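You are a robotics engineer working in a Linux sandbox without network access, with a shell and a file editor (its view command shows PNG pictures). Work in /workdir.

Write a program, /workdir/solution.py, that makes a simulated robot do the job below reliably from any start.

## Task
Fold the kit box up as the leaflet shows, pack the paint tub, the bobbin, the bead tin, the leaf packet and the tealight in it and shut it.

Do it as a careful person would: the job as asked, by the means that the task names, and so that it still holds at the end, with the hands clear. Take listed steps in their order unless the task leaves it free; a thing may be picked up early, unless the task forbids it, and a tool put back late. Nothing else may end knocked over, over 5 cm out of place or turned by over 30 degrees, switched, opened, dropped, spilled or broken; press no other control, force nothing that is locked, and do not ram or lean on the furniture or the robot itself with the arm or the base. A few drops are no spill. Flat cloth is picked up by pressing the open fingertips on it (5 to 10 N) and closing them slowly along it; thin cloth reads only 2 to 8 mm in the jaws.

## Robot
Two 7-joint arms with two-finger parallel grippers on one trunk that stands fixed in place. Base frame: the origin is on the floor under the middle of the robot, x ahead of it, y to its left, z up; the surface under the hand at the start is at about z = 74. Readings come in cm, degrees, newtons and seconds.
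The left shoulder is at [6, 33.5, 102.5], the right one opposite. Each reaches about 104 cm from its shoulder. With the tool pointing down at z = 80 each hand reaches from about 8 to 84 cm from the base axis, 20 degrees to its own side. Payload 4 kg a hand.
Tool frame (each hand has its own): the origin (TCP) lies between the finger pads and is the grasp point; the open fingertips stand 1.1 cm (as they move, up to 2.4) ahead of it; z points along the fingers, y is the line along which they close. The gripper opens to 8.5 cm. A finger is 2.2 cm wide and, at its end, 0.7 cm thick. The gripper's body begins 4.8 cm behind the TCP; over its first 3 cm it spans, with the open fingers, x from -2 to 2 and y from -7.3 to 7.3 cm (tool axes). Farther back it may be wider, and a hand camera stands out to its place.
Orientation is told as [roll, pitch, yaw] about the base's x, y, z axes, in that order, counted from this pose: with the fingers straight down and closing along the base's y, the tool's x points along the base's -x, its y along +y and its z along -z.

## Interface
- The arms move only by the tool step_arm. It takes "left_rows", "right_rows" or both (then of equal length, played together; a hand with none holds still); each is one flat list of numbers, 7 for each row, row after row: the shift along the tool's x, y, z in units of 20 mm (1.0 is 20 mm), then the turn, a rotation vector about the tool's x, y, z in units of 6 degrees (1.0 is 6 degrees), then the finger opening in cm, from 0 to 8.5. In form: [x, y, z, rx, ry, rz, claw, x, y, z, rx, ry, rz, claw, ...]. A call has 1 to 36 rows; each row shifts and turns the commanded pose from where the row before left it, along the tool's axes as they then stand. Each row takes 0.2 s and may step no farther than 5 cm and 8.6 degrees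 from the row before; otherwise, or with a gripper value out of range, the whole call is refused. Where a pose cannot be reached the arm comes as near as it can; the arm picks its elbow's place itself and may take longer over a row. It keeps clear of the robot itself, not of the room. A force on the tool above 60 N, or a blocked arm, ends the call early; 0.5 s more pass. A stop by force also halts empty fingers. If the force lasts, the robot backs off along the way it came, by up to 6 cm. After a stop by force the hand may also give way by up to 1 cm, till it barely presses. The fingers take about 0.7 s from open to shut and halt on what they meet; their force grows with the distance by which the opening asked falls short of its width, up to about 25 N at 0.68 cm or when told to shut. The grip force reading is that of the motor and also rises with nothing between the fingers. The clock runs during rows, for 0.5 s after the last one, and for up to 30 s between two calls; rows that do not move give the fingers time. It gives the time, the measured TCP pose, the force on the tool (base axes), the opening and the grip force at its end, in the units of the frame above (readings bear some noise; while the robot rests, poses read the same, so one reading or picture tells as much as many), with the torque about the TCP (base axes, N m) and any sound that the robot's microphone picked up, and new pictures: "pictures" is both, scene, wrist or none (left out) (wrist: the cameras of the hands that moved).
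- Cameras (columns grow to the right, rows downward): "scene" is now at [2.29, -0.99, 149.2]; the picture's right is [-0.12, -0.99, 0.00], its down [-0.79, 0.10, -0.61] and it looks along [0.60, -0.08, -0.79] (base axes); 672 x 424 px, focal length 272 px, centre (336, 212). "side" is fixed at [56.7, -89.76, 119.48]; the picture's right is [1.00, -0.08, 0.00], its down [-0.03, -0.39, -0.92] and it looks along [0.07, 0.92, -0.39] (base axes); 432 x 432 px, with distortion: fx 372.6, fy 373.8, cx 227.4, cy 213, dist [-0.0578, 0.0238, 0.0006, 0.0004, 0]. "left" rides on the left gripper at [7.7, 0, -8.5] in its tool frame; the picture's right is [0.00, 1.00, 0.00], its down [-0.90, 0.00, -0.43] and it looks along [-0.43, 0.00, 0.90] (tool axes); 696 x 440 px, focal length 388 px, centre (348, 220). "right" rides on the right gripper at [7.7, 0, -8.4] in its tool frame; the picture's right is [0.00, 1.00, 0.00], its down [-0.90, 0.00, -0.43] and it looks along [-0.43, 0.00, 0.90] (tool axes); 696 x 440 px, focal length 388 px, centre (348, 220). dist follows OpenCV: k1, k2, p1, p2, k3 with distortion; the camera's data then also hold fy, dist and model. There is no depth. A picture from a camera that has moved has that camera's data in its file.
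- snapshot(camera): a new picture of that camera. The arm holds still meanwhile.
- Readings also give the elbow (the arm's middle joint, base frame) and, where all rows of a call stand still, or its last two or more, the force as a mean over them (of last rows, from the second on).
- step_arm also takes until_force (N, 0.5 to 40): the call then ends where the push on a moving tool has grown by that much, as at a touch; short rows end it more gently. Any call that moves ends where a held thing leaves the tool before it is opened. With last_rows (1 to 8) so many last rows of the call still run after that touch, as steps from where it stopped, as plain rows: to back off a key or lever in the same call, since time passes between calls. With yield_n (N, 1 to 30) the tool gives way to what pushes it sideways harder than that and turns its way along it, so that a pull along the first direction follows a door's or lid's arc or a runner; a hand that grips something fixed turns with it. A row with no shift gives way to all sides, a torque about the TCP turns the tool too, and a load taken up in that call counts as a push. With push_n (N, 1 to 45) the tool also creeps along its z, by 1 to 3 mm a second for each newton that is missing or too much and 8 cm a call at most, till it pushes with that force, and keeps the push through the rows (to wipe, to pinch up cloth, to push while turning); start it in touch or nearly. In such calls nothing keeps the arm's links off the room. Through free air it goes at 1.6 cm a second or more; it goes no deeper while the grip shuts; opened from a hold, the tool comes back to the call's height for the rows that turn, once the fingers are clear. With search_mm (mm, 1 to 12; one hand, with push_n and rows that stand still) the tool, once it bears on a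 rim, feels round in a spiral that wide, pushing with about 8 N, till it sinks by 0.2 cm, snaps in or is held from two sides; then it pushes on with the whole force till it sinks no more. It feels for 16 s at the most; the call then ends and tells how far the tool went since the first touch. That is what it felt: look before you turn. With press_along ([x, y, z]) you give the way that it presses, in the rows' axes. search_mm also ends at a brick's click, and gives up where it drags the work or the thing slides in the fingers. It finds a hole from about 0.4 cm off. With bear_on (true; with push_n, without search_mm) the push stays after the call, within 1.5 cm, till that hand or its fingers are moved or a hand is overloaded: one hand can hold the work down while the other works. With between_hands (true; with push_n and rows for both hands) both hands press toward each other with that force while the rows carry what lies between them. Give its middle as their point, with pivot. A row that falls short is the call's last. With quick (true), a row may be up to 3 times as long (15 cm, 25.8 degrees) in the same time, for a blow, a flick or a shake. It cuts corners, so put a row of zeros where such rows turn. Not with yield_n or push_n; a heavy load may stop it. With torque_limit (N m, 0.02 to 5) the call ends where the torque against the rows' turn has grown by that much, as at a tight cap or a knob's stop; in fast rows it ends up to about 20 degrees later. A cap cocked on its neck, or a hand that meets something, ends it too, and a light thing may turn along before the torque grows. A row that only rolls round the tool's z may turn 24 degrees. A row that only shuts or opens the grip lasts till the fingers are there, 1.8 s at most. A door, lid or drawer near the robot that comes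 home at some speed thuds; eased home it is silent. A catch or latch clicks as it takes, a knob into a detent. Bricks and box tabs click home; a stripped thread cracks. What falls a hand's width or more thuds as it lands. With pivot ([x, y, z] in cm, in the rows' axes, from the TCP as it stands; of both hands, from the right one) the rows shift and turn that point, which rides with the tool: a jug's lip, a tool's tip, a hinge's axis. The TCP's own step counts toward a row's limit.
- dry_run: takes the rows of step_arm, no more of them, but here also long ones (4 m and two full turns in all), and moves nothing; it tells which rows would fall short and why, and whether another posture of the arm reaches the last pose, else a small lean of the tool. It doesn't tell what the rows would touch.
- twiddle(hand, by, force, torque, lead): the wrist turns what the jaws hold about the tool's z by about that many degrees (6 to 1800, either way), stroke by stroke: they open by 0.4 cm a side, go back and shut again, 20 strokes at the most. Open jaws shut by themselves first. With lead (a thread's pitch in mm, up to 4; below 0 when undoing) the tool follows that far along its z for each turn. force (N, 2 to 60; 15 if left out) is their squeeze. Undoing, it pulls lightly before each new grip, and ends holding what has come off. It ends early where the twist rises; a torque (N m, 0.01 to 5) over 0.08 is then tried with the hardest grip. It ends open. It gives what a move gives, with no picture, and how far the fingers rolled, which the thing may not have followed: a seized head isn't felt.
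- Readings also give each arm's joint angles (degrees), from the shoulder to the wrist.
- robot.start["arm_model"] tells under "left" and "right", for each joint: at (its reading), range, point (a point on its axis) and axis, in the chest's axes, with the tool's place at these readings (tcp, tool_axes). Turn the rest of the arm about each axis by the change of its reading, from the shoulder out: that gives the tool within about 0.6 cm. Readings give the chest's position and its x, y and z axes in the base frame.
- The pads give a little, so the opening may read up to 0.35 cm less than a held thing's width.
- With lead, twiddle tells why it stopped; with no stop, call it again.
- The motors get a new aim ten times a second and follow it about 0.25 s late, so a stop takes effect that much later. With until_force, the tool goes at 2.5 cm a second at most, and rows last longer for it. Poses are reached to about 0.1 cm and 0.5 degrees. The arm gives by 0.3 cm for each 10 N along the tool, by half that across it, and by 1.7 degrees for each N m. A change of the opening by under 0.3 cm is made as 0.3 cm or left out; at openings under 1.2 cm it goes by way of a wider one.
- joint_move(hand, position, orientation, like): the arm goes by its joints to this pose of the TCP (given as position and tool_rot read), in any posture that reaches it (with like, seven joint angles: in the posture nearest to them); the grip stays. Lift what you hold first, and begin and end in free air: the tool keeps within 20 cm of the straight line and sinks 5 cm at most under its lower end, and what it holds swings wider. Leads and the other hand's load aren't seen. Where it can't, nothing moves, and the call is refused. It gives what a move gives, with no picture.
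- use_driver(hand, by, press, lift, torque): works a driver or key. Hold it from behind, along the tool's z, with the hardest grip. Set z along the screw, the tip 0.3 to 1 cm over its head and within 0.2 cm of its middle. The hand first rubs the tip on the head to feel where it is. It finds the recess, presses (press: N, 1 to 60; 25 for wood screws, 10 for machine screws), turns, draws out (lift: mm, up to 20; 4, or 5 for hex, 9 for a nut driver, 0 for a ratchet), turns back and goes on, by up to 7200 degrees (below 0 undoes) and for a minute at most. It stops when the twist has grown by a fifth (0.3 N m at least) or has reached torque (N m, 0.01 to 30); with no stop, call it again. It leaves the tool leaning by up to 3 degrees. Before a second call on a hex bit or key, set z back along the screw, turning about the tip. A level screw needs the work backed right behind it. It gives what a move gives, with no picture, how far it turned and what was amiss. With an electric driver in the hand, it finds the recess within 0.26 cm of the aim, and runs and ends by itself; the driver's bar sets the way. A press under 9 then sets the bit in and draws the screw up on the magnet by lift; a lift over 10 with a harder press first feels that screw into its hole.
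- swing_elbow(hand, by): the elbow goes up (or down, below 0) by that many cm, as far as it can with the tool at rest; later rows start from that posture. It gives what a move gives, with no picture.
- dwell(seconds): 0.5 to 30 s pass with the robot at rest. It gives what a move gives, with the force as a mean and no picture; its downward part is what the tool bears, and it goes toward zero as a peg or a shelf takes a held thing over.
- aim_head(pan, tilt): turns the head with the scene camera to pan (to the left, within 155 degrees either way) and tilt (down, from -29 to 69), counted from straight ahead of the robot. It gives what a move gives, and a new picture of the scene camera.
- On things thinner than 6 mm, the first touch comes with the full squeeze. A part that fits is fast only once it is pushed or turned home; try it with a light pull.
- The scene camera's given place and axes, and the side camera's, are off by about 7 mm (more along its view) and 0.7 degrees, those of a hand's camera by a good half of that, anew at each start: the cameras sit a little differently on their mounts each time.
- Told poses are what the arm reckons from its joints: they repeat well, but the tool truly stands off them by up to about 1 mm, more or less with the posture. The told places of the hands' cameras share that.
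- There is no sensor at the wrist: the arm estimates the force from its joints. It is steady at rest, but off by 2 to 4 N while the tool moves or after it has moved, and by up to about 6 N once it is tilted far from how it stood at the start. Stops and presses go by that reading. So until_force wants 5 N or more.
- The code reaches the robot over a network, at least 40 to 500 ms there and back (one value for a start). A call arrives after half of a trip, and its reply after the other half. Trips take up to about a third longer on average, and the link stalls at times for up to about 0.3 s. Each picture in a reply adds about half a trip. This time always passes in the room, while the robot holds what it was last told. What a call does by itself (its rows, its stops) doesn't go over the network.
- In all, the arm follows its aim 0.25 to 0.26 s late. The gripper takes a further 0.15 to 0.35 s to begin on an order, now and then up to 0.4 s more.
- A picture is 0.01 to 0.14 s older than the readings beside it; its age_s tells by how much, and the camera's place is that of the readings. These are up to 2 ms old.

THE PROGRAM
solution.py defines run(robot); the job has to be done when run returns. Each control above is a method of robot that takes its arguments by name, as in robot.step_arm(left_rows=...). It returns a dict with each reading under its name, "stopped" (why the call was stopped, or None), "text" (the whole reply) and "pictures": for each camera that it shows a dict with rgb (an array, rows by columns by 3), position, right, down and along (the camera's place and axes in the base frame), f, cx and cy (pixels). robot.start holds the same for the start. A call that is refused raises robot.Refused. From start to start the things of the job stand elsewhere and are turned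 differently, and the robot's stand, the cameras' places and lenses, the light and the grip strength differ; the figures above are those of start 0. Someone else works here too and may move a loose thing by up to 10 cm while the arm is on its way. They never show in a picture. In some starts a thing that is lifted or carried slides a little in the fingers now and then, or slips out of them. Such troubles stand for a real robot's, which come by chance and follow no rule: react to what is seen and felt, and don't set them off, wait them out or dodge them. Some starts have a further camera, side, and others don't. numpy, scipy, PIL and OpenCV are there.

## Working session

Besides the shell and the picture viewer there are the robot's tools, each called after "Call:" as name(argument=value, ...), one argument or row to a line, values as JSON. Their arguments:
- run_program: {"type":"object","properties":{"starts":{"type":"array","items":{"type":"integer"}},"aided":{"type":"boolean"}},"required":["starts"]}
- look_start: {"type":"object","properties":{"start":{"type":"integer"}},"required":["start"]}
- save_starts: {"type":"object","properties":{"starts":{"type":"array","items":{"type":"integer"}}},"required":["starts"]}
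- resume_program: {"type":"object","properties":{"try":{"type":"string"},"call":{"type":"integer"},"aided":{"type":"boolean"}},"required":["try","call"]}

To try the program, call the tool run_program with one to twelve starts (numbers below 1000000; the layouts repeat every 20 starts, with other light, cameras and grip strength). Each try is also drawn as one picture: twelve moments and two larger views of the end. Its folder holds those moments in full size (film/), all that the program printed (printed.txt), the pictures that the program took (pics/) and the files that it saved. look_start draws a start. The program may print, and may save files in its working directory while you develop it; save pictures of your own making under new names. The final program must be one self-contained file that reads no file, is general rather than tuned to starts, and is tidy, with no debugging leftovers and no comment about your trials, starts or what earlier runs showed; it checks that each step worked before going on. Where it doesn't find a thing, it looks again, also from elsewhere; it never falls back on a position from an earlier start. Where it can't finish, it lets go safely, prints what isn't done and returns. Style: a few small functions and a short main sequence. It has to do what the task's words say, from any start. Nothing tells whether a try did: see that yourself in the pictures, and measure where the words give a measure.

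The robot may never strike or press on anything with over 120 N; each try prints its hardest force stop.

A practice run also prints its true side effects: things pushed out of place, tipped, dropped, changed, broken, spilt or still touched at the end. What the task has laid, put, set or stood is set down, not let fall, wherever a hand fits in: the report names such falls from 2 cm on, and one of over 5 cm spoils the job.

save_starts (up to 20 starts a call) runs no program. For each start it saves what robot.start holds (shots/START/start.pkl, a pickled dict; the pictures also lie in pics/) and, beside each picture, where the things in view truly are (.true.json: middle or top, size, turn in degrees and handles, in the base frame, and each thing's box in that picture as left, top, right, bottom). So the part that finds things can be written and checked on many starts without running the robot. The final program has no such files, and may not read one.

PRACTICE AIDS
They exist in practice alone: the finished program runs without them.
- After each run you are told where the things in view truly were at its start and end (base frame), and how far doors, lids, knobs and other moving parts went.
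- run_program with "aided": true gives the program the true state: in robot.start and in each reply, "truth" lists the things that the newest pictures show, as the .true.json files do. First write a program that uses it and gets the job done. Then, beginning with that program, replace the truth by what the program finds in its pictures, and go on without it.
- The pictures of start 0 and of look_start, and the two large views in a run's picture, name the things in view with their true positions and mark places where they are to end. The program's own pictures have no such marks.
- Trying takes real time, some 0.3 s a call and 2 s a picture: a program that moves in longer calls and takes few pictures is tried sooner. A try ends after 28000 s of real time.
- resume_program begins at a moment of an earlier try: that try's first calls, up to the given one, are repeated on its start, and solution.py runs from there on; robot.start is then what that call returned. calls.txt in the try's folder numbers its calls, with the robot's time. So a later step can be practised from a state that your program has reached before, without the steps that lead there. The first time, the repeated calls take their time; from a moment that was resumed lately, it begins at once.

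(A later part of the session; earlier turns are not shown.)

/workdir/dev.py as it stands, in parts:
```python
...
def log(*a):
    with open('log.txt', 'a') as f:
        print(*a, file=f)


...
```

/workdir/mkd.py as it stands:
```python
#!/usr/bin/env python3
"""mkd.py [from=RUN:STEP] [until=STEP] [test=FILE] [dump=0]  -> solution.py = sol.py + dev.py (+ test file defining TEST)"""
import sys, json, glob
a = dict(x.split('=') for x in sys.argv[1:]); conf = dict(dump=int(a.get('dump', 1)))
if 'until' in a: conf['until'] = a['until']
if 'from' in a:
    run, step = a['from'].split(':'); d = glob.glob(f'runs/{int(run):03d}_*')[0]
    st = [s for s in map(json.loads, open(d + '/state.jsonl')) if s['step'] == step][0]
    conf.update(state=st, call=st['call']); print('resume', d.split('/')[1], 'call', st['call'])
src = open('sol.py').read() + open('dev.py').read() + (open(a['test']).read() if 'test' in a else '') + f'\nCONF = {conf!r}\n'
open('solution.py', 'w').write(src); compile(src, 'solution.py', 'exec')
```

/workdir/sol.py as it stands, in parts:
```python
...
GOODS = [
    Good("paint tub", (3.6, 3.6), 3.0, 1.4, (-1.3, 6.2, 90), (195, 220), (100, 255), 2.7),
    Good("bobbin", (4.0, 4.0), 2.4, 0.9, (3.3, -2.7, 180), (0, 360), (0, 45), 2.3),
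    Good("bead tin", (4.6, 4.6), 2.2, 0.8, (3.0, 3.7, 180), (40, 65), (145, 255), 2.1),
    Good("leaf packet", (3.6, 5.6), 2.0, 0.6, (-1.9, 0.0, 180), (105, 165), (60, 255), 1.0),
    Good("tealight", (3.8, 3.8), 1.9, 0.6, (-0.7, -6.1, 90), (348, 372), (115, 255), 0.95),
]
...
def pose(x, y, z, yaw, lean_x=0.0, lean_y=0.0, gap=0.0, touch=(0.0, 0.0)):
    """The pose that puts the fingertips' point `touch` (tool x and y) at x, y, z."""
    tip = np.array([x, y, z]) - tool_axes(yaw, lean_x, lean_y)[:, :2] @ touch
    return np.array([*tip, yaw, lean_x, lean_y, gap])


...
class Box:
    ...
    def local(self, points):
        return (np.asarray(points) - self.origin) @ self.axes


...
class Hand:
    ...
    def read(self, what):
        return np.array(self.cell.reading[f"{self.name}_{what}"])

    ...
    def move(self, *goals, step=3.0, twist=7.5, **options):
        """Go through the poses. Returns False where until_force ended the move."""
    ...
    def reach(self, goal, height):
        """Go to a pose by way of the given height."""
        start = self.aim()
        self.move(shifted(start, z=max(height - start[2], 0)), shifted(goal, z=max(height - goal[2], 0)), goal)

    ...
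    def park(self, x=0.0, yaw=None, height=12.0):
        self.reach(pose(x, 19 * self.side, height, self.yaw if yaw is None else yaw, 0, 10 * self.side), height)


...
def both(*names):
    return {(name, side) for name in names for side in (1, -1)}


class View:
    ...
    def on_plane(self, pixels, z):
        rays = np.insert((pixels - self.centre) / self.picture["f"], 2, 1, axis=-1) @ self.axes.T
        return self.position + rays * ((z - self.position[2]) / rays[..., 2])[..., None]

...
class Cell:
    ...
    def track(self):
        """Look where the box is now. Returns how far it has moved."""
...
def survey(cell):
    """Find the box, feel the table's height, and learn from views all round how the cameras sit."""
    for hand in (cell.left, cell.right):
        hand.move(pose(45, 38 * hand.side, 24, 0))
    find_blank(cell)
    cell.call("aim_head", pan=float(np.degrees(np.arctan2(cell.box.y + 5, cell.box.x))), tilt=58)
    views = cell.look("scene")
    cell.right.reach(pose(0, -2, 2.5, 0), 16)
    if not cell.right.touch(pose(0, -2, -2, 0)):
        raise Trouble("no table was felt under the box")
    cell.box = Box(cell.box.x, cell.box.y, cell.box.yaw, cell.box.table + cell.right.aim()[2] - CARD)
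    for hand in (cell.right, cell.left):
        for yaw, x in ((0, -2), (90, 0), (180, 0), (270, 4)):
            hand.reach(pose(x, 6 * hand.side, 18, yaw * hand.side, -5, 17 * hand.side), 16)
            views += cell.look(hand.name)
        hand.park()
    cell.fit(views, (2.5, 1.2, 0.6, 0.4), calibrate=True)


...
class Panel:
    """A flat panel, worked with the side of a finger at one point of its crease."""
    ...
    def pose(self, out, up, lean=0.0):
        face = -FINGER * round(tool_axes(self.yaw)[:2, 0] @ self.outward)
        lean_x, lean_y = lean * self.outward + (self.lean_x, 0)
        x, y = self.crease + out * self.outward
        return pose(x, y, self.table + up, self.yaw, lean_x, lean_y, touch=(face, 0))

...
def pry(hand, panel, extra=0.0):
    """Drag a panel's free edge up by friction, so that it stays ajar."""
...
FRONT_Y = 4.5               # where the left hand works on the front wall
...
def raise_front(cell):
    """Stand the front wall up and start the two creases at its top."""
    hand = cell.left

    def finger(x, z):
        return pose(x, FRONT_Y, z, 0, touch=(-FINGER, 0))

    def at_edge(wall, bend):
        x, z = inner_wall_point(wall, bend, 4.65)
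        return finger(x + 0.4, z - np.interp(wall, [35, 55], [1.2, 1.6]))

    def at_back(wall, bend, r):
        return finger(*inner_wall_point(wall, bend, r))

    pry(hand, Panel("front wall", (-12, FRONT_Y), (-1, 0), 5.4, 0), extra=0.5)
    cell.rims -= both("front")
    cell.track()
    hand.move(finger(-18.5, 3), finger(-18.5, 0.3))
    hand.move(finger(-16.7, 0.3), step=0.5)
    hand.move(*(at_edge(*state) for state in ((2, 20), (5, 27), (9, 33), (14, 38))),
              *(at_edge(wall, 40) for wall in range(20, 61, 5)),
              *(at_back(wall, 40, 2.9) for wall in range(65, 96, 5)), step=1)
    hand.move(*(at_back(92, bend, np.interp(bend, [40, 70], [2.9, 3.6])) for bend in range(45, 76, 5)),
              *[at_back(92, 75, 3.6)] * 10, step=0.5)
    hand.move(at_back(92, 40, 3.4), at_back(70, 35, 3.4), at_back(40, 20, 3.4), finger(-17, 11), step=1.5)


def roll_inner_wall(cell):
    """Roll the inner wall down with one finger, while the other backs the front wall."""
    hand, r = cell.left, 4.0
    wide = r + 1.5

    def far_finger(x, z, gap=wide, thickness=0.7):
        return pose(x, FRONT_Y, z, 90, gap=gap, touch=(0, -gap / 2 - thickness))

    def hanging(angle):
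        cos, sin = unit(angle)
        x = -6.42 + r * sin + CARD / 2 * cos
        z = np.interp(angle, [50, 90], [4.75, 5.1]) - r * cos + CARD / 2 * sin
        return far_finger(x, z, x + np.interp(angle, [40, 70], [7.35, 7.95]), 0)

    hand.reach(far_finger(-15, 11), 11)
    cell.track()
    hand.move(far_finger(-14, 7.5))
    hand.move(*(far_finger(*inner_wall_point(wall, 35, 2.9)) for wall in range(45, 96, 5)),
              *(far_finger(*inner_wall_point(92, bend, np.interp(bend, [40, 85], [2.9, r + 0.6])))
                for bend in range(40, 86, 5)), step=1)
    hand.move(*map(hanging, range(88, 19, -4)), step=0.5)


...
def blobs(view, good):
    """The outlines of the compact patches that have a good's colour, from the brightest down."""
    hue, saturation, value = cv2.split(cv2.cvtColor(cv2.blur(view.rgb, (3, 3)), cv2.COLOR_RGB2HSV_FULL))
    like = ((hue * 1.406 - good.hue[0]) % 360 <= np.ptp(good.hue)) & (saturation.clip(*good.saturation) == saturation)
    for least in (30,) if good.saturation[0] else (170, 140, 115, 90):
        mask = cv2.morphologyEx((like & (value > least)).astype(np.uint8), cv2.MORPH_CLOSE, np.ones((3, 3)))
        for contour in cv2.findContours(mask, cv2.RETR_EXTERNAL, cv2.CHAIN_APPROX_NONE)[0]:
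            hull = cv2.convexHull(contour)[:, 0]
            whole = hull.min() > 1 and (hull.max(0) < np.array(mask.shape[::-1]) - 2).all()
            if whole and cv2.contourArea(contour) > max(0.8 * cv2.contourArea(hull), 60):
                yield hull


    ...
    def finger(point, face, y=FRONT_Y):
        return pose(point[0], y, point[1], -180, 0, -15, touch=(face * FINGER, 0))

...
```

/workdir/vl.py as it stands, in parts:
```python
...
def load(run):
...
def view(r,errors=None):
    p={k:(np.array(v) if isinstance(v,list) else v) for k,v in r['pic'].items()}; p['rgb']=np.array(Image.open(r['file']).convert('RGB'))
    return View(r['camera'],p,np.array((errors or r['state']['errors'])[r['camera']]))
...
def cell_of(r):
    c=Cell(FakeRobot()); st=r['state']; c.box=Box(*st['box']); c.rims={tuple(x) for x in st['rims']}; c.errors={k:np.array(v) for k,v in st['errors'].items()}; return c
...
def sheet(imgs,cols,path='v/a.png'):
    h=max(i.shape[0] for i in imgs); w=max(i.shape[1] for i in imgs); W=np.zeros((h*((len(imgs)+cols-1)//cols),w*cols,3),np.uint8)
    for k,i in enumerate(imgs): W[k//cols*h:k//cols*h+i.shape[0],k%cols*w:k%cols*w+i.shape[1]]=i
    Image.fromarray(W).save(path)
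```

View /workdir/v/a.png

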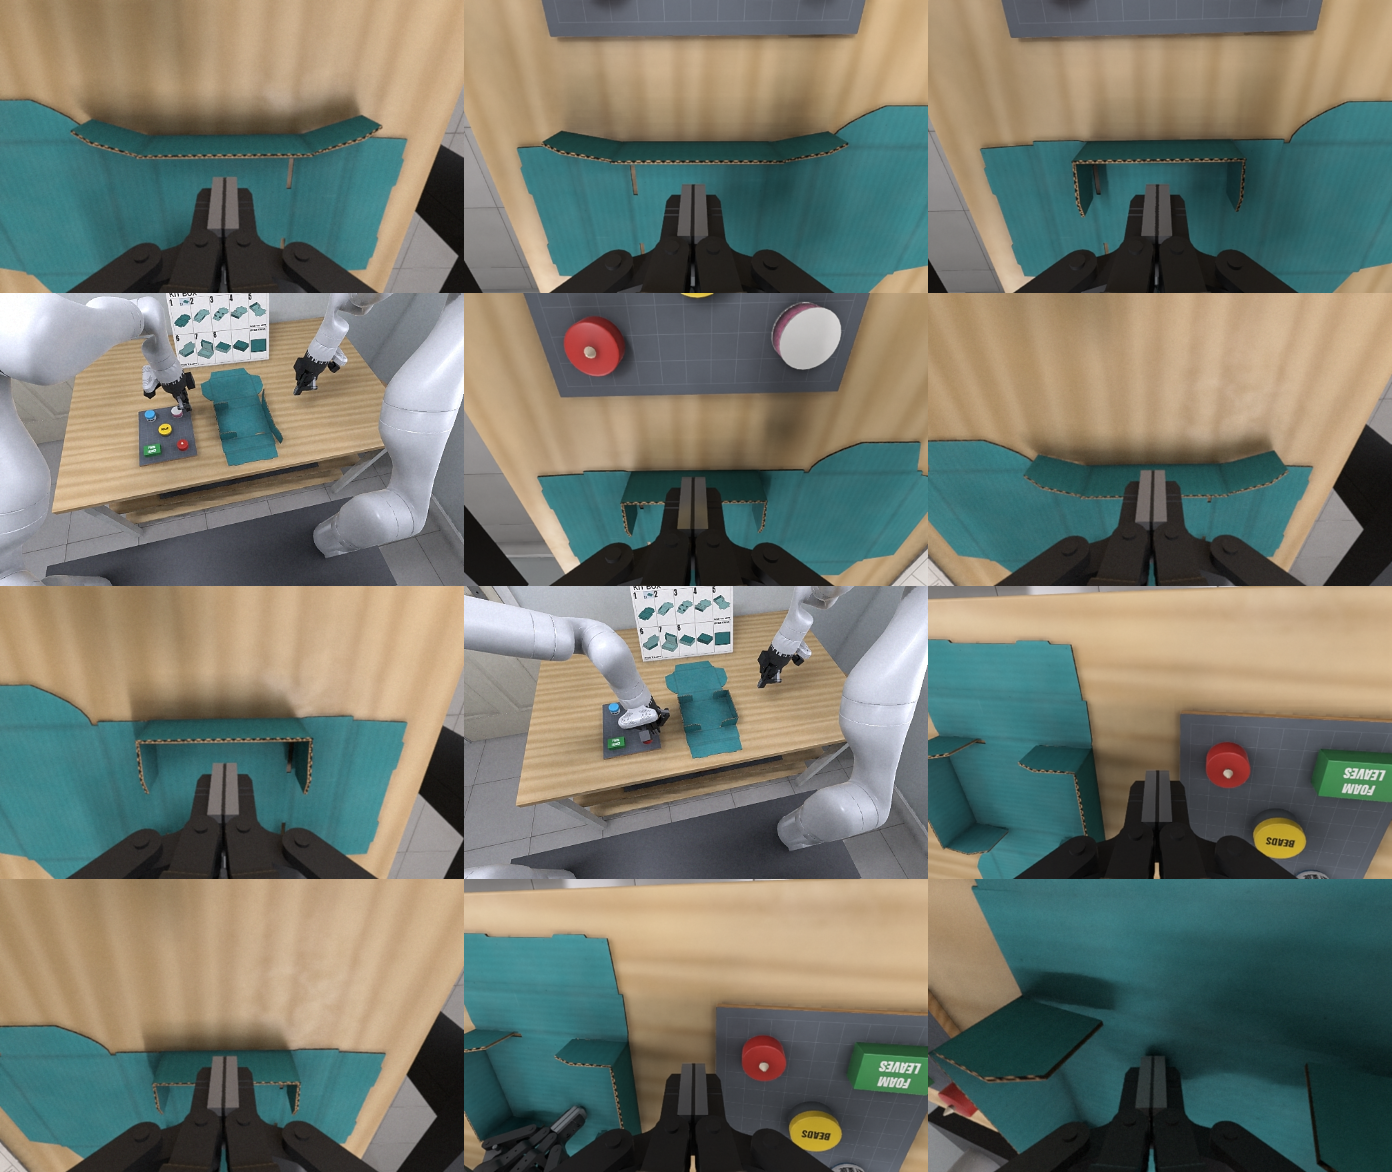

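```bash
cd /workdir && python3 - <<'EOF'
s=open('sol.py').read()
s=s.replace('''    pry(hand, Panel("front wall", (-12, FRONT_Y), (-1, 0), 5.4, 0), extra=0.5)
    cell.rims -= both("front")
    cell.track()
    hand.move(finger(-18.5, 3), finger(-18.5, 0.3))
    hand.move(finger(-16.7, 0.3), step=0.5)
''','''    pry(hand, Panel("front wall", (-12, FRONT_Y), (-1, 0), 5.7, 0), extra=0.5)
    cell.rims -= both("front")
    hand.park(-12)
    cell.track()
    hand.reach(finger(-18.7, 0.3), 8)
    hand.move(finger(-17, 0.3), step=0.5)
''')
s=s.replace('''    hand.reach(far_finger(-15, 11), 11)
    cell.track()
    hand.move(far_finger(-14, 7.5))
''','''    hand.park(-12)
    cell.track()
    hand.reach(far_finger(-15, 11), 11)
    hand.move(far_finger(-14, 7.5))
''')
s=s.replace("cv2.MORPH_CLOSE, np.ones((3, 3)))","cv2.MORPH_CLOSE, np.ones((5, 5)))")
s=s.replace("(100, 255), 2.7)","(100, 255), 2.5)").replace("(145, 255), 2.1)","(145, 255), 1.95)").replace("(60, 255), 1.0)","(60, 255), 1.2)").replace("(115, 255), 0.95)","(115, 255), 1.1)")
s=s.replace('''        for yaw, x in ((0, -2), (90, 0), (180, 0), (270, 4)):
            hand.reach(pose(x, 6 * hand.side, 18, yaw * hand.side, -5, 17 * hand.side), 16)''','''        for yaw, x, z in ((0, -2, 10), (90, 0, 18), (180, 0, 10), (270, 4, 18)):
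            hand.reach(pose(x, 6 * hand.side, z, yaw * hand.side, -5, 17 * hand.side), 10)''')
open('sol.py','w').write(s)
EOF
./mkd.py from=56:fold_front
```

```text
resume 056_start9 call 116
```

Call:
resume_program(
  try="056_start9",
  call=116,
  aided=true,
)

```text
start 9: the program ran to its end; ended at 667 s after 216 calls; force stops 0; side effects: none; picture: runs/057_start9/film.png
truly, at the start (base frame, cm): kit box middle [52.5, -18.0, 74.1], turned -90.0 degrees; paint tub middle [61.0, 16.0, 76.4], turned -90.0 degrees; kit box inside top [52.7, -18.0, 74.3], turned -90.0 degrees; bobbin middle [61.0, 6.0, 76.1], turned -90.0 degrees; bead tin middle [53.5, 11.0, 76.0], turned -90.0 degrees; leaf packet middle [46.0, 16.0, 75.9], turned -90.0 degrees; tealight middle [46.0, 5.5, 76.4], turned -90.0 degrees; kit box right side middle [52.5, -30.1, 74.1], turned to 0.0 degrees (shut 90.0, open 0.0); kit box right front ear middle [42.8, -30.1, 74.1], turned to -0.0 degrees (shut 90.0, open 0.0); goods work board middle [53.5, 11.0, 74.4], turned -90.0 degrees; kit box front wall middle [42.9, -18.0, 74.1], turned to -0.0 degrees (shut 90.0, open 0.0); kit box wall top middle [40.1, -18.0, 74.1], turned to -0.0 degrees (shut 90.0, open 0.0); kit box inner wall middle [37.4, -18.0, 74.1], turned to -0.0 degrees (shut 90.0, open 0.0); kit box right back ear middle [62.1, -30.1, 74.1], turned to 0.0 degrees (shut 90.0, open 0.0); kit box back wall middle [62.2, -18.0, 74.1], turned to -0.0 degrees (shut 90.0, open 0.0); kit box left side middle [52.5, -5.9, 74.1], turned to 0.0 degrees (shut 90.0, open 0.0)
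truly, at the end (base frame, cm): kit box middle [45.6, -18.6, 74.1], turned -90.0 degrees; paint tub middle [44.6, -12.0, 75.8], turned -90.0 degrees; kit box inside top [45.8, -18.6, 74.3], turned -90.0 degrees; bobbin middle [49.0, -21.1, 75.5], turned -90.0 degrees; bead tin middle [53.5, 11.0, 76.0], turned -90.0 degrees; leaf packet middle [46.0, 16.0, 75.9], turned -90.0 degrees; tealight middle [46.0, 5.5, 76.4], turned -90.0 degrees; kit box right lid wing middle [61.2, -27.8, 82.7], turned to 90.0 degrees (shut 90.0, open 0.0); goods work board middle [53.5, 11.0, 74.4], turned -90.0 degrees; kit box right back ear middle [52.6, -25.5, 76.7], turned to 86.6 degrees (shut 90.0, open 0.0); kit box right side middle [45.6, -28.3, 76.6], turned to 88.8 degrees (shut 90.0, open 0.0); kit box left lid wing middle [61.3, -9.4, 82.7], turned to 88.3 degrees (shut 90.0, open 0.0); kit box lid flap middle [67.4, -18.7, 86.9], turned to 56.8 degrees (shut 90.0, open 0.0); kit box lid middle [62.1, -18.6, 81.0], turned to -0.4 degrees (shut 90.0, open 0.0); kit box right front ear middle [38.7, -25.3, 76.7], turned to 89.6 degrees (shut 90.0, open 0.0); kit box back wall middle [54.7, -18.6, 75.6], turned to 36.5 degrees (shut 90.0, open 0.0)
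truly, parts that move: kit box right side turns from 90 (shut) to 0 (open) degrees: 0 at the start, 0 to 150.3 on the way, 88.8 at the end; kit box right front ear turns from 90 (shut) to 0 (open) degrees: -0 at the start, -42.1 to 157.3 on the way, 89.6 at the end; kit box front wall turns from 90 (shut) to 0 (open) degrees: -0 at the start, -0 to 90.7 on the way, 89.5 at the end; kit box wall top turns from 90 (shut) to 0 (open) degrees: -0 at the start, -0 to 98.3 on the way, 82 at the end; kit box inner wall turns from 90 (shut) to 0 (open) degrees: -0 at the start, -0.8 to 109.9 on the way, 97 at the end; kit box right back ear turns from 90 (shut) to 0 (open) degrees: 0 at the start, -42 to 158.6 on the way, 86.6 at the end; kit box back wall turns from 90 (shut) to 0 (open) degrees: -0 at the start, -0 to 90.8 on the way, 36.5 at the end; kit box left side turns from 90 (shut) to 0 (open) degrees: 0 at the start, 0 to 146.6 on the way, 88.8 at the end
TROUBLE pack_goods the bead tin could not be packed
```

```bash
cd /workdir && cat > lg.sh <<'EOF'
#!/bin/bash
# lg.sh [run] [grep pattern] [width] : the log without the lines that tell nothing new
d=$(ls -d runs/${1:-}*|tail -1); sed "s/\['taken'\]//; s/stopped in row \([0-9]*\) ([a-z]* hand): the force on the tool.*/STOP\1/; s/  */ /g; s/:[0-9]*<\([a-z_]*:[0-9]*\)<[a-z_]*/<\1/" $d/log.txt | grep -vE '(scene|left|right) \| *$' | grep -vE '\[(reach|release|park).*\| *$' | grep -E "${2:-.}" | cut -c1-${3:-170}; echo $d $(tail -1 $d/calls.txt) $(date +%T)
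EOF
./lg.sh
```

```text
==== fold_front (after call 116) 
#117 243s [reach<park:205] L(-11.30,18.97,12.00) e(0.7,-0.0,-0.0) F(-0,0,1) | LS=84 RS=86 LFE=88 RFE=87 RBE=88 box(0.19,-0.13) y0.3 
#122 252s [reach<held_down:380] R(3.98,2.05,1.30) F(1,0,-1) | LBE=88 box(0.19,-0.11) y0.5 
#123 254s [press<held_down:381] R(4.05,2.05,0.48) e(0.3,0.1,-0.6) F(-3,-1,27) | 
#127 259s [reach<pry:422] L(-19.36,4.47,0.74) F(-0,-1,1) | box(0.22,-0.13) y0.3 
#128 261s [touch<pry:423] L(-19.45,4.49,-0.23) e(0.1,-0.0,0.4) F(-0,-1,1) | box(0.32,-0.13) y0.3 STOP7
#129 264s [touch<pry:426] L(-18.58,4.53,-0.20) e(-0.8,0.0,0.0) F(-1,-1,0) | STOP9
#130 268s [pry<raise_front:520] L(-16.63,4.43,4.15) e(-0.6,-0.1,0.1) F(-8,1,6) | FW=2 WT=31 IW=15 box(0.52,-0.12) y0.3 
#131 270s [pry<raise_front:520] L(-19.37,4.54,3.62) F(1,-0,-0) | FW=-0 WT=10 IW=-1 
#136 276s [reach<raise_front:524] L(-19.79,4.46,0.27) F(-0,-1,1) | box(0.22,-0.09) y-0.1 
#137 278s [raise_front:525<fold_front:590] L(-18.56,4.48,0.28) e(-0.5,-0.0,-0.0) F(-6,1,2) | 
#138 284s [raise_front:526<fold_front:590] L(-5.32,4.47,8.02) e(0.1,-0.0,0.3) F(-3,-1,4) | FW=77 WT=54 IW=11 
#139 288s [raise_front:529<fold_front:590] L(-3.79,4.53,6.58) e(0.1,0.0,0.3) F(-1,-1,3) | LFE=90 FW=84 WT=66 
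#140 292s [raise_front:531<fold_front:590] L(-18.16,4.56,11.07) F(0,-1,-1) | LFE=88 FW=45 WT=34 IW=2 
#145 300s [reach<roll_inner_wall:550] L(-18.52,4.47,11.09) F(1,-0,1) g5.56 | box(0.17,-0.07) y-0.2 
#146 301s [roll_inner_wall:551<fold_front:591] L(-17.45,4.50,7.55) F(-0,0,0) g5.56 | 
#147 306s [roll_inner_wall:552<fold_front:591] L(-5.06,4.44,5.96) e(0.1,-0.0,0.3) F(-2,-2,3) g5.72 | LS=85 LFE=96 FW=91 WT=64 IW=10 
#148 311s [roll_inner_wall:555<fold_front:591] L(-5.88,4.39,1.63) e(0.2,-0.1,0.6) F(1,-0,7) g2.44 | LS=91 LFE=92 RFE=92 WT=98 IW=55 
#149 313s [lock_front:566<fold_front:592] L(-6.10,4.40,1.58) e(0.2,-0.1,0.4) F(-0,-1,4) g2.12 | LFE=90 RFE=90 FW=89 WT=96 IW=63 
#150 315s [lock_front:569<fold_front:592] L(-6.29,4.41,1.66) e(-0.1,-0.1,0.4) F(-2,-2,5) g1.68 | WT=80 IW=88 
#151 318s [lock_front:569<fold_front:592] L(-6.31,4.42,1.70) e(0.1,-0.1,0.6) F(-4,-1,8) g1.64 | LS=88 LFE=91 RFE=91 FW=90 WT=75 IW=93 
#152 320s [lock_front:569<fold_front:592] L(-6.53,4.42,1.73) e(-0.0,-0.1,0.5) F(-1,-2,6) g1.16 | LFE=90 RFE=90 FW=90 WT=69 IW=107 
#153 322s [lock_front:569<fold_front:592] L(-6.64,4.42,1.68) e(0.0,-0.1,0.5) F(-4,2,7) g0.96 | FW=90 IW=110 
#154 324s [lock_front:569<fold_front:592] L(-6.52,4.39,1.67) e(0.3,-0.1,0.5) F(2,-2,6) g1.16 | WT=68 IW=109 
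#155 326s [lock_front:569<fold_front:592] L(-6.67,4.41,1.62) e(-0.0,-0.1,0.5) F(-4,1,8) g0.96 | WT=72 
#156 329s [grip<lock_front:572] L(-6.63,4.43,1.74) e(0.0,-0.1,0.5) F(-0,-1,2) g3.04 | WT=73 IW=106 
#157 332s [reach<lock_front:573] L(-6.39,4.55,9.00) F(-1,-1,1) g3.04 | RS=88 FW=90 WT=75 IW=104 
#158 333s [grip<lock_front:574] L(-6.38,4.49,8.98) F(-1,-2,2) | 
#159 334s [lock_front:575<fold_front:592] L(-6.33,4.45,6.11) F(-2,-0,0) | 
#160 336s [press<lock_front:576] L(-6.21,4.44,5.00) e(0.2,-0.2,-0.8) F(-2,3,17) | LFE=91 FW=90 WT=82 IW=98 ['heard: click, click']
#161 338s [release<lock_front:577] L(-6.42,4.67,9.84) e(-0.2,0.2,-1.2) F(1,-0,1) | LFE=90 FW=90 
==== fold_back (after call 163) LS=88 RS=88 LFE=90 RFE=90 RBE=88 LBE=88 FW=90 WT=82 IW=98
#167 346s [reach<pinch_front:599] L(-6.74,4.40,10.03) F(1,-1,0) g6.08 | box(0.21,-0.10) y-0.1 
#168 348s [pinch_front:600<fold_back:624] L(-6.75,4.36,2.04) F(1,-0,2) g6.08 | 
#169 350s [pinch_front:601<fold_back:624] L(-6.74,4.37,2.04) F(1,-0,2) g0.96 | box(0.11,-0.10) y-0.1 
#170 351s [grip<pinch_front:602] L(-6.75,4.38,2.04) F(1,-0,3) g0.96 | 
#171 354s [slide_box:611<fold_back:625] L(-6.83,4.46,2.05) F(1,-0,0) g0.96 | box(0.00,-0.11) y0.0 
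#172 356s [grip<slide_box:612] L(-6.79,4.46,2.15) F(1,0,0) g4.04 | 
#173 357s [slide_box:613<fold_back:625] L(-6.78,4.46,10.23) F(-1,-1,-1) g4.04 | 
#179 374s [reach<held_down:380] L(18.58,1.45,1.22) F(0,0,-1) | box(0.11,-0.17) y0.3 
#180 377s [press<held_down:381] L(18.66,1.28,0.48) e(0.4,-0.4,-0.6) F(-6,6,32) | box(0.31,-0.27) y0.3 
#184 381s [reach:190<fold_back:629] R(-9.61,-1.03,2.22) F(0,-0,0) | box(0.22,-0.12) y0.3 
#185 385s [fold_back:630] R(-6.86,-1.05,6.80) e(-0.5,-0.0,-0.0) F(-8,0,3) | LFE=91 RFE=91 FW=90 BW=13 LID=4 box(0.52,-0.11) y0.3 tilt18 
#186 391s [fold_back:631] R(8.56,-0.95,14.51) e(-0.0,0.1,0.6) F(-2,-1,11) | BW=91 LID=0 box(7.42,-0.07) y0.3 tilt91 
#187 396s [fold_back:632] R(-2.48,-1.09,16.62) F(2,-0,-2) | RFE=90 LBE=87 FW=90 BW=40 box(1.82,-0.11) y0.3 tilt40 
#188 400s [reach<park:205] R(0.14,-19.08,19.97) F(0,0,-2) | RBE=87 
==== fold_lid_edges (after call 192) LS=88 RS=88 LFE=91 RFE=90 RBE=87 LBE=87 FW=90 WT=82 IW=98 BW=40
#193 408s [reach<park:205] R(20.10,-18.98,11.96) F(-0,-0,-1) | LFE=90 
#197 413s [reach<held_down:380] L(18.56,1.53,1.32) F(-0,-1,0) | box(1.73,-0.05) y0.2 tilt40 
#198 415s [press<held_down:381] L(18.56,1.49,0.50) e(0.3,-0.2,-0.6) F(-8,7,33) | 
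#202 419s [fold_lid_edges:647] R(27.08,-12.08,9.97) F(0,-1,-0) | box(1.72,-0.09) y0.5 tilt40 
#204 424s [touch<pry:423] R(31.25,0.05,-0.04) e(0.0,0.1,0.6) F(0,1,-0) | STOP7
#205 426s [touch<pry:426] R(30.64,0.09,-0.03) e(1.1,0.1,0.0) F(3,1,-2) | FL=1 STOP7
#206 431s [pry<fold:443] R(29.31,0.05,3.01) e(0.5,0.0,0.6) F(10,2,3) | FL=49 
#207 432s [pry<fold:443] R(31.06,-0.03,2.50) F(0,0,-1) | FL=21 
#208 433s [fold:444<fold_lid_edges:648] R(31.06,0.00,0.12) F(2,0,-2) | 
#209 439s [fold:445<fold_lid_edges:648] R(26.28,-0.14,3.17) F(5,-1,-3) | FL=98 
#210 440s [fold:447<fold_lid_edges:648] R(26.17,-0.16,3.15) e(0.3,-0.3,0.1) F(6,-2,-0) | FL=100 
#211 442s [fold:447<fold_lid_edges:648] R(26.03,-0.03,3.12) e(0.2,-0.3,0.0) F(4,-2,-1) | FL=102 
#212 443s [fold:447<fold_lid_edges:648] R(26.03,0.00,3.14) e(0.2,-0.3,0.1) F(4,-2,-2) | 
#213 447s [fold:449<fold_lid_edges:648] R(29.00,-0.05,6.97) F(1,0,-2) | FL=57 
#214 448s [fold:450<fold_lid_edges:648] R(27.45,-0.07,11.97) F(3,0,-1) | 
#216 456s [reach<park:205] R(20.56,-17.52,12.01) e(0.6,1.5,0.0) F(0,0,-1) | box(1.82,-0.09) y0.5 tilt40 
#219 462s [touch<pry:423] R(19.49,-15.12,0.02) e(-0.0,-0.1,0.6) F(1,-0,0) | STOP7
#220 465s [touch<pry:426] R(19.47,-14.42,0.01) e(-0.0,-1.1,-0.0) F(0,-2,-0) | STOP8
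#221 469s [pry<fold:443] R(19.47,-13.48,2.60) e(-0.0,-1.0,0.1) F(-2,-12,3) | RW=39 
#222 471s [pry<fold:443] R(19.49,-14.97,2.57) F(0,1,-1) | RW=15 
#223 472s [fold:444<fold_lid_edges:651] R(19.55,-14.92,0.23) F(-0,1,-1) | 
#224 479s [fold:445<fold_lid_edges:651] R(19.56,-7.41,1.39) F(0,-2,2) | RW=154 
#225 481s [fold:447<fold_lid_edges:651] R(19.56,-7.33,1.24) F(1,-1,2) | RW=157 
#226 482s [fold:447<fold_lid_edges:651] R(19.56,-7.32,1.23) F(1,-0,2) | 
#227 484s [fold:447<fold_lid_edges:651] R(19.44,-7.47,1.28) F(1,0,1) | RW=155 
#228 488s [fold:449<fold_lid_edges:651] R(19.51,-12.87,7.04) F(0,0,-0) | RW=90 
#229 490s [fold:450<fold_lid_edges:651] R(19.53,-11.38,11.94) F(1,0,-0) | 
#237 501s [reach<held_down:380] R(18.54,-2.98,1.25) F(-0,-0,-0) | box(2.11,-0.63) y1.7 tilt40 
#238 504s [press<held_down:381] R(18.51,-2.99,0.63) e(0.4,0.1,-0.4) F(-4,-2,34) | 
#242 507s [reach<pry:422] L(19.47,15.03,0.73) F(-0,-1,1) | box(1.87,-0.26) y0.1 tilt40 
#243 510s [touch<pry:423] L(19.52,15.02,-0.09) e(0.0,-0.0,0.5) F(-1,-1,4) | STOP7
#244 512s [touch<pry:426] L(19.48,14.07,-0.08) e(-0.0,0.7,0.0) F(-1,1,2) | STOP9
#245 516s [pry<fold:443] L(19.50,13.22,2.45) e(0.0,1.1,0.0) F(-5,13,5) | LW=38 
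#246 518s [pry<fold:443] L(19.52,14.95,2.43) F(-1,-1,1) | LW=15 
#247 519s [fold:444<fold_lid_edges:651] L(19.52,14.98,0.10) F(-1,-2,1) | 
#248 527s [fold:445<fold_lid_edges:651] L(19.61,7.28,1.45) e(0.1,-0.1,0.3) F(0,1,4) | LW=149 
#249 528s [fold:447<fold_lid_edges:651] L(19.50,7.28,1.18) e(0.0,-0.2,0.3) F(0,-0,3) | LW=153 
#250 530s [fold:447<fold_lid_edges:651] L(19.48,7.33,1.12) e(-0.0,-0.2,0.2) F(-0,-1,3) | 
#251 531s [fold:447<fold_lid_edges:651] L(19.48,7.37,1.16) e(-0.1,-0.2,0.2) F(-1,-1,2) | 
#252 535s [fold:449<fold_lid_edges:651] L(19.56,12.84,6.80) F(0,-0,0) | LW=88 
#253 536s [fold:450<fold_lid_edges:651] L(19.51,11.30,11.80) F(1,-2,-1) | 
==== set_tray_down (after call 257) LS=88 RS=88 LFE=90 RFE=90 RBE=87 LBE=87 FW=90 WT=82 IW=98 BW=40 FL=57 RW=90 LW=88
#260 555s [pinch_front:600<set_tray_down:665] L(-2.04,3.16,10.65) F(2,3,-2) g6.04 | 
#261 557s [pinch_front:601<set_tray_down:665] L(-2.06,3.17,10.66) F(2,2,-1) g0.96 | WT=83 box(1.87,-0.26) y0.1 tilt39 
#262 558s [grip<pinch_front:602] L(-2.05,3.16,10.68) F(2,2,-1) g0.96 | 
#263 562s [set_tray_down:666] L(-6.70,3.05,2.34) e(0.1,0.1,-0.3) F(3,0,-1) g0.96 | box(0.17,-0.46) y0.1 
#264 564s [slide_box:611<set_tray_down:667] L(-6.62,3.09,2.40) e(0.2,0.1,-0.2) F(-0,-1,-0) g0.96 | box(0.20,-0.47) y0.0 
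#265 566s [grip<slide_box:612] L(-6.66,3.19,2.56) F(-1,-1,-0) g4.04 | box(0.10,-0.47) y0.0 
#266 567s [slide_box:613<set_tray_down:667] L(-6.72,8.35,8.67) F(1,-2,-1) g4.04 | 
==== pack_goods (after call 270) LS=88 RS=88 LFE=90 RFE=90 RBE=87 LBE=87 FW=90 WT=83 IW=98 BW=40 FL=57 RW=90 LW=88
#271 577s [reach<park:205] R(8.07,-19.03,15.97) F(1,0,-1) | box(-0.26,-0.17) y0.7 
#274 582s [reach<carry:753] L(14.92,34.38,8.64) e(0.2,-0.0,-0.2) F(-0,-2,0) g6.04 | BW=36 
#276 584s [carry:757<pack_goods:777] L(14.90,34.36,5.14) e(0.2,-0.1,-0.2) F(-0,-1,1) g6.04 | 
#277 586s [touch<carry:758] L(14.93,34.40,2.10) e(0.3,-0.0,-0.2) F(-1,0,0) g6.04 | 
#278 588s [grip<carry:760] L(14.92,34.39,1.73) e(0.3,-0.0,-0.2) F(-1,0,1) g3.6 | 
#279 589s [carry:765<pack_goods:777] L(14.82,34.45,7.79) F(1,-0,-0) g3.6 | 
#280 592s [carry:765<pack_goods:777] L(-1.09,17.13,7.73) e(0.2,0.1,-0.2) F(-2,-0,1) g3.6 | 
#281 594s [carry:765<pack_goods:777] L(-1.30,6.28,7.68) F(0,-1,1) g3.6 | 
#282 598s [touch<carry:766] L(-1.23,6.28,1.59) F(1,1,1) g3.6 | 
#283 599s [grip<carry:767] L(-1.19,6.24,1.73) F(1,1,1) g4.24 | 
#284 602s [pack_goods:778] L(-1.26,6.33,10.89) F(-0,-1,0) g4.24 | 
#291 609s [carry:757<pack_goods:777] L(15.06,24.60,4.09) F(0,-0,1) g6.44 | 
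#292 610s [touch<carry:758] L(15.03,24.58,1.71) F(0,-1,1) g6.44 | 
#293 613s [grip<carry:760] L(15.04,24.59,1.25) F(0,-1,1) g3.96 | 
#294 614s [carry:765<pack_goods:777] L(15.05,24.61,7.34) F(1,-1,0) g3.96 | 
#295 617s [carry:765<pack_goods:777] L(3.40,17.08,7.29) F(0,1,0) g3.96 | 
#296 620s [carry:765<pack_goods:777] L(3.26,-2.71,7.32) F(-1,0,-0) g3.96 | 
#297 623s [touch<carry:766] L(3.27,-2.66,1.16) F(-1,-1,0) g3.96 | 
#298 624s [grip<carry:767] L(3.29,-2.69,1.35) F(-1,-1,0) g4.56 | 
#299 626s [pack_goods:778] L(3.29,-2.62,11.05) F(-0,-1,-1) g4.56 | 
#309 647s [pack_goods:778] L(7.05,29.56,10.88) F(0,-2,1) g7.0 | 
#314 651s [pack_goods:778] L(7.41,29.42,10.90) F(0,-2,-1) g7.0 | 
#319 655s [pack_goods:778] L(7.52,29.35,10.91) F(1,-1,-1) g7.0 | 
#324 659s [pack_goods:778] L(7.49,29.35,10.88) F(-0,-0,1) g7.0 | 
#329 663s [pack_goods:778] L(7.47,29.36,10.90) F(1,-1,-0) g7.0 | 
TROUBLE the bead tin could not be packed
#331 666s [let_go:841] L(7.46,29.32,18.02) F(1,-2,-1) g7.0 | 
#332 667s [let_go:841] R(8.04,-19.01,18.08) F(-1,-0,-1) | 
==== trouble (after call 332) LS=88 RS=88 LFE=90 RFE=90 RBE=87 LBE=87 FW=90 WT=83 IW=98 BW=36 FL=57 RW=90 LW=88
runs/057_start9 332 666.7 s step_arm 09:43:57
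```

View /workdir/runs/057_start9/film.png

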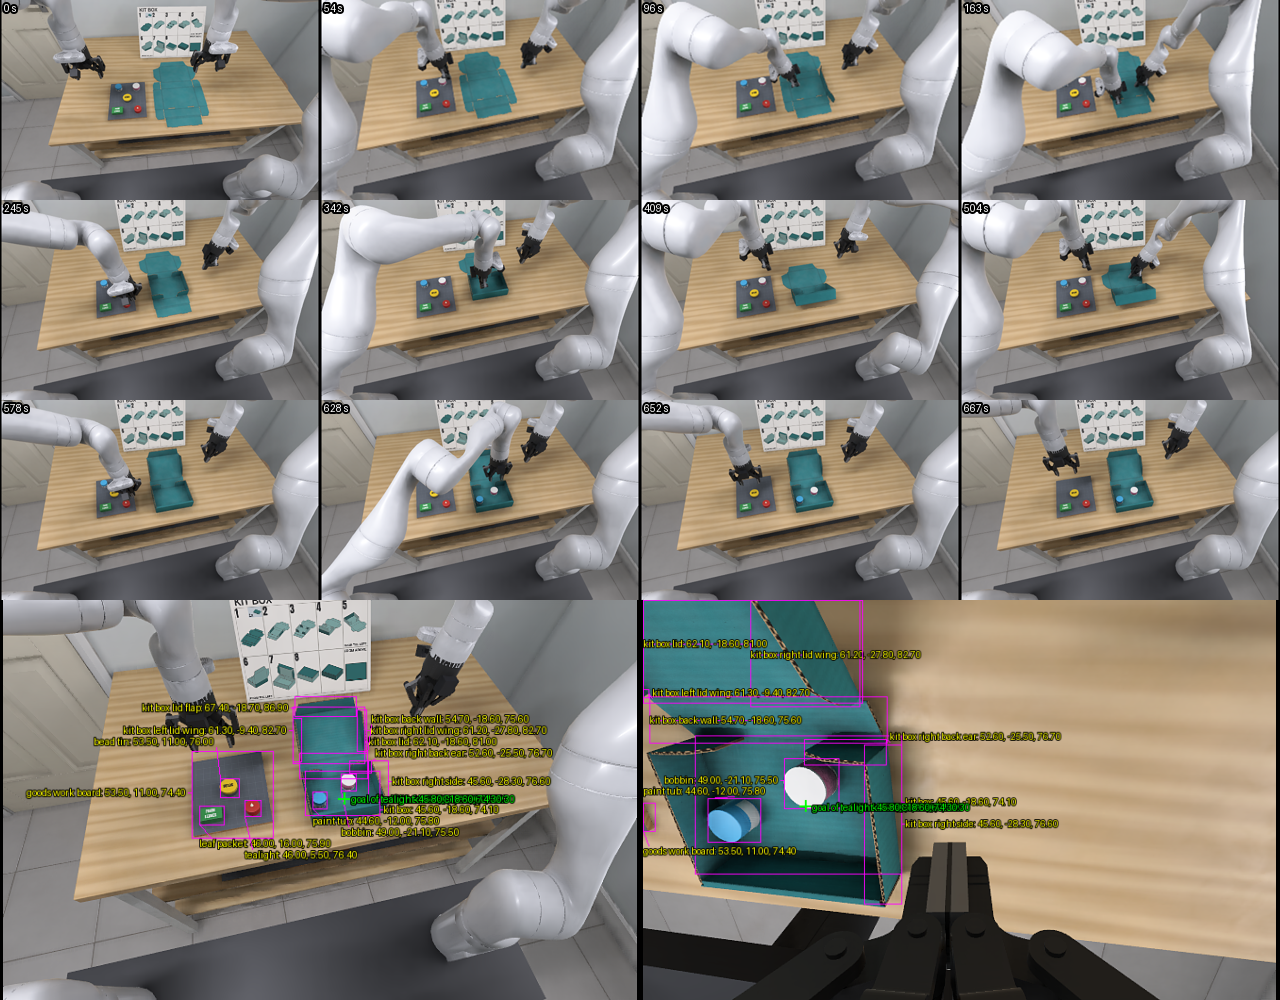

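```bash
cd /workdir && python3 - <<'EOF'
from vl import *
R=load(57)
sel=[r for r in R if r['call']>=268 and r['call']<=313 and r['camera']=='left']
print([(r['call'],r['chain'][0]) for r in sel])
sheet([cv2.resize(view(r).rgb,(464,293)) for r in sel[:12]],3)
for r in sel[-3:]:
    v=view(r); c=cell_of(r); hsv=cv2.cvtColor(v.rgb,cv2.COLOR_RGB2HSV_FULL); print(hsv[200:260:15,300:400:20].reshape(-1,3).T)
    for h in blobs(v,GOODS[2]): print(r['call'],cv2.minAreaRect(c.box.local(v.on_plane(h,74+.9+1.95))[:,:2].astype(np.float32)))
EOF
python3 t4.py 57 268 | grep -v '^ *[0-9]*. *- *| *- *| *- *| *- *| *- *$' | head -30
```

```text
[(269, 'track:329'), (272, 'find_good:719'), (275, 'carry:754'), (285, 'find_good:719'), (287, 'find_good:719'), (290, 'carry:754'), (300, 'find_good:719'), (302, 'find_good:719'), (305, 'find_good:719'), (308, 'carry:754'), (310, 'find_good:719'), (313, 'carry:754')]
[[158  31  30  34  33  32  31  32  34  34  34  33  30  32  34  33  32  32  33  34]
 [ 28  83 100 203 177 138 100 121 197 174 121  54  78 164 181 141 104 124 158 178]
 [ 64 219 205 175 177 207 215 206 186 185 228 147 108  45 186 226 137 161 204 196]]
[[ 32  35  32  33  32  32  27  17  35  34 155  34  34  34  34 154 171  34  34 158]
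 [140  57  82 141 148 126  25   8  51 131  30 110 109 126 150  33   9 140 143  35]
 [179 243 233 210 208 188 161 154 159 232  95 238 237 235 230  99  88 232 224  96]]
[[152  32  31  33 154  32  31  32  34  33  33  33  32  34  34  34  23  28  32  34]
 [ 31 148 106 178  27 134  97 118 197 172 116 128 134 179 179 138  32  49 151 174]
 [ 57 174 197 169  47 203 214 201 181 179 225 217 207 189 182 223  87  94  66 198]]
268s -0.03,-0.20,0.9 |        -        |        -        |        -             |  0.07,-0.07,0.9
269l        -        |        -        | -0.25,-0.05,0.9 |        -             | -0.19, 0.08,0.9
272l        -        |        -        | -0.27,-0.04,0.9 |        -             | -0.20, 0.07,0.9
273s -0.03,-0.18,0.9 |        -        |        -        |        -             |  0.02,-0.09,0.9
275l -0.09,-0.16,0.9 |        -        |        -        |        -             |        -       
285l -0.08, 0.02,0.2 |        -        |        -        |        -             |        -       
286s        -        |  0.07,-0.12,0.9 | -0.01,-0.14,0.9 |        -             |  0.15,-0.02,0.9
287l -0.08, 0.01,0.2 |        -        |        -        |        -             |        -       
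288s  0.19, 0.17,0.2 |  0.19,-0.05,0.9 | -0.01,-0.14,0.9 |        -             |  0.15,-0.02,0.9
290l        -        |  0.05,-0.01,0.9 |        -        |        -             |        -       
300l        -        | -0.03, 0.02,0.2 |        -        |        -             |        -       
301s        -        |  0.06, 0.13,0.2 |        -        |        -             |  0.23, 0.01,0.9
302l        -        | -0.04, 0.01,0.2 |        -        |        -             |        -       
303s        -        | -0.08, 0.17,0.2 |        -        |        -             |  0.23, 0.02,0.9
305l -0.17,-0.33,0.2 | -0.26, 0.11,0.2 | -0.29, 0.05,0.9 | -0.12, 0.13,0.9 a  0 | -0.13, 0.16,0.9
306s        -        | -0.08, 0.17,0.2 | -0.04,-0.06,0.9 |        -             |  0.23, 0.02,0.9
311s        -        | -0.07, 0.17,0.2 |  0.03,-0.15,0.9 |        -             |  0.24, 0.02,0.9
316s  0.15, 0.27,0.2 | -0.07, 0.17,0.2 |  0.05,-0.23,0.9 |        -             |  0.24, 0.02,0.9
321s        -        | -0.07, 0.16,0.2 |  0.05,-0.23,0.9 |        -             |  0.23, 0.02,0.9
326s  0.11, 0.29,0.2 | -0.07, 0.17,0.2 |  0.06,-0.23,0.9 |        -             |  0.16,-0.02,0.9
330s        -        | -0.08, 0.17,0.2 | -0.04,-0.06,0.9 |        -             |  0.23, 0.02,0.9
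```

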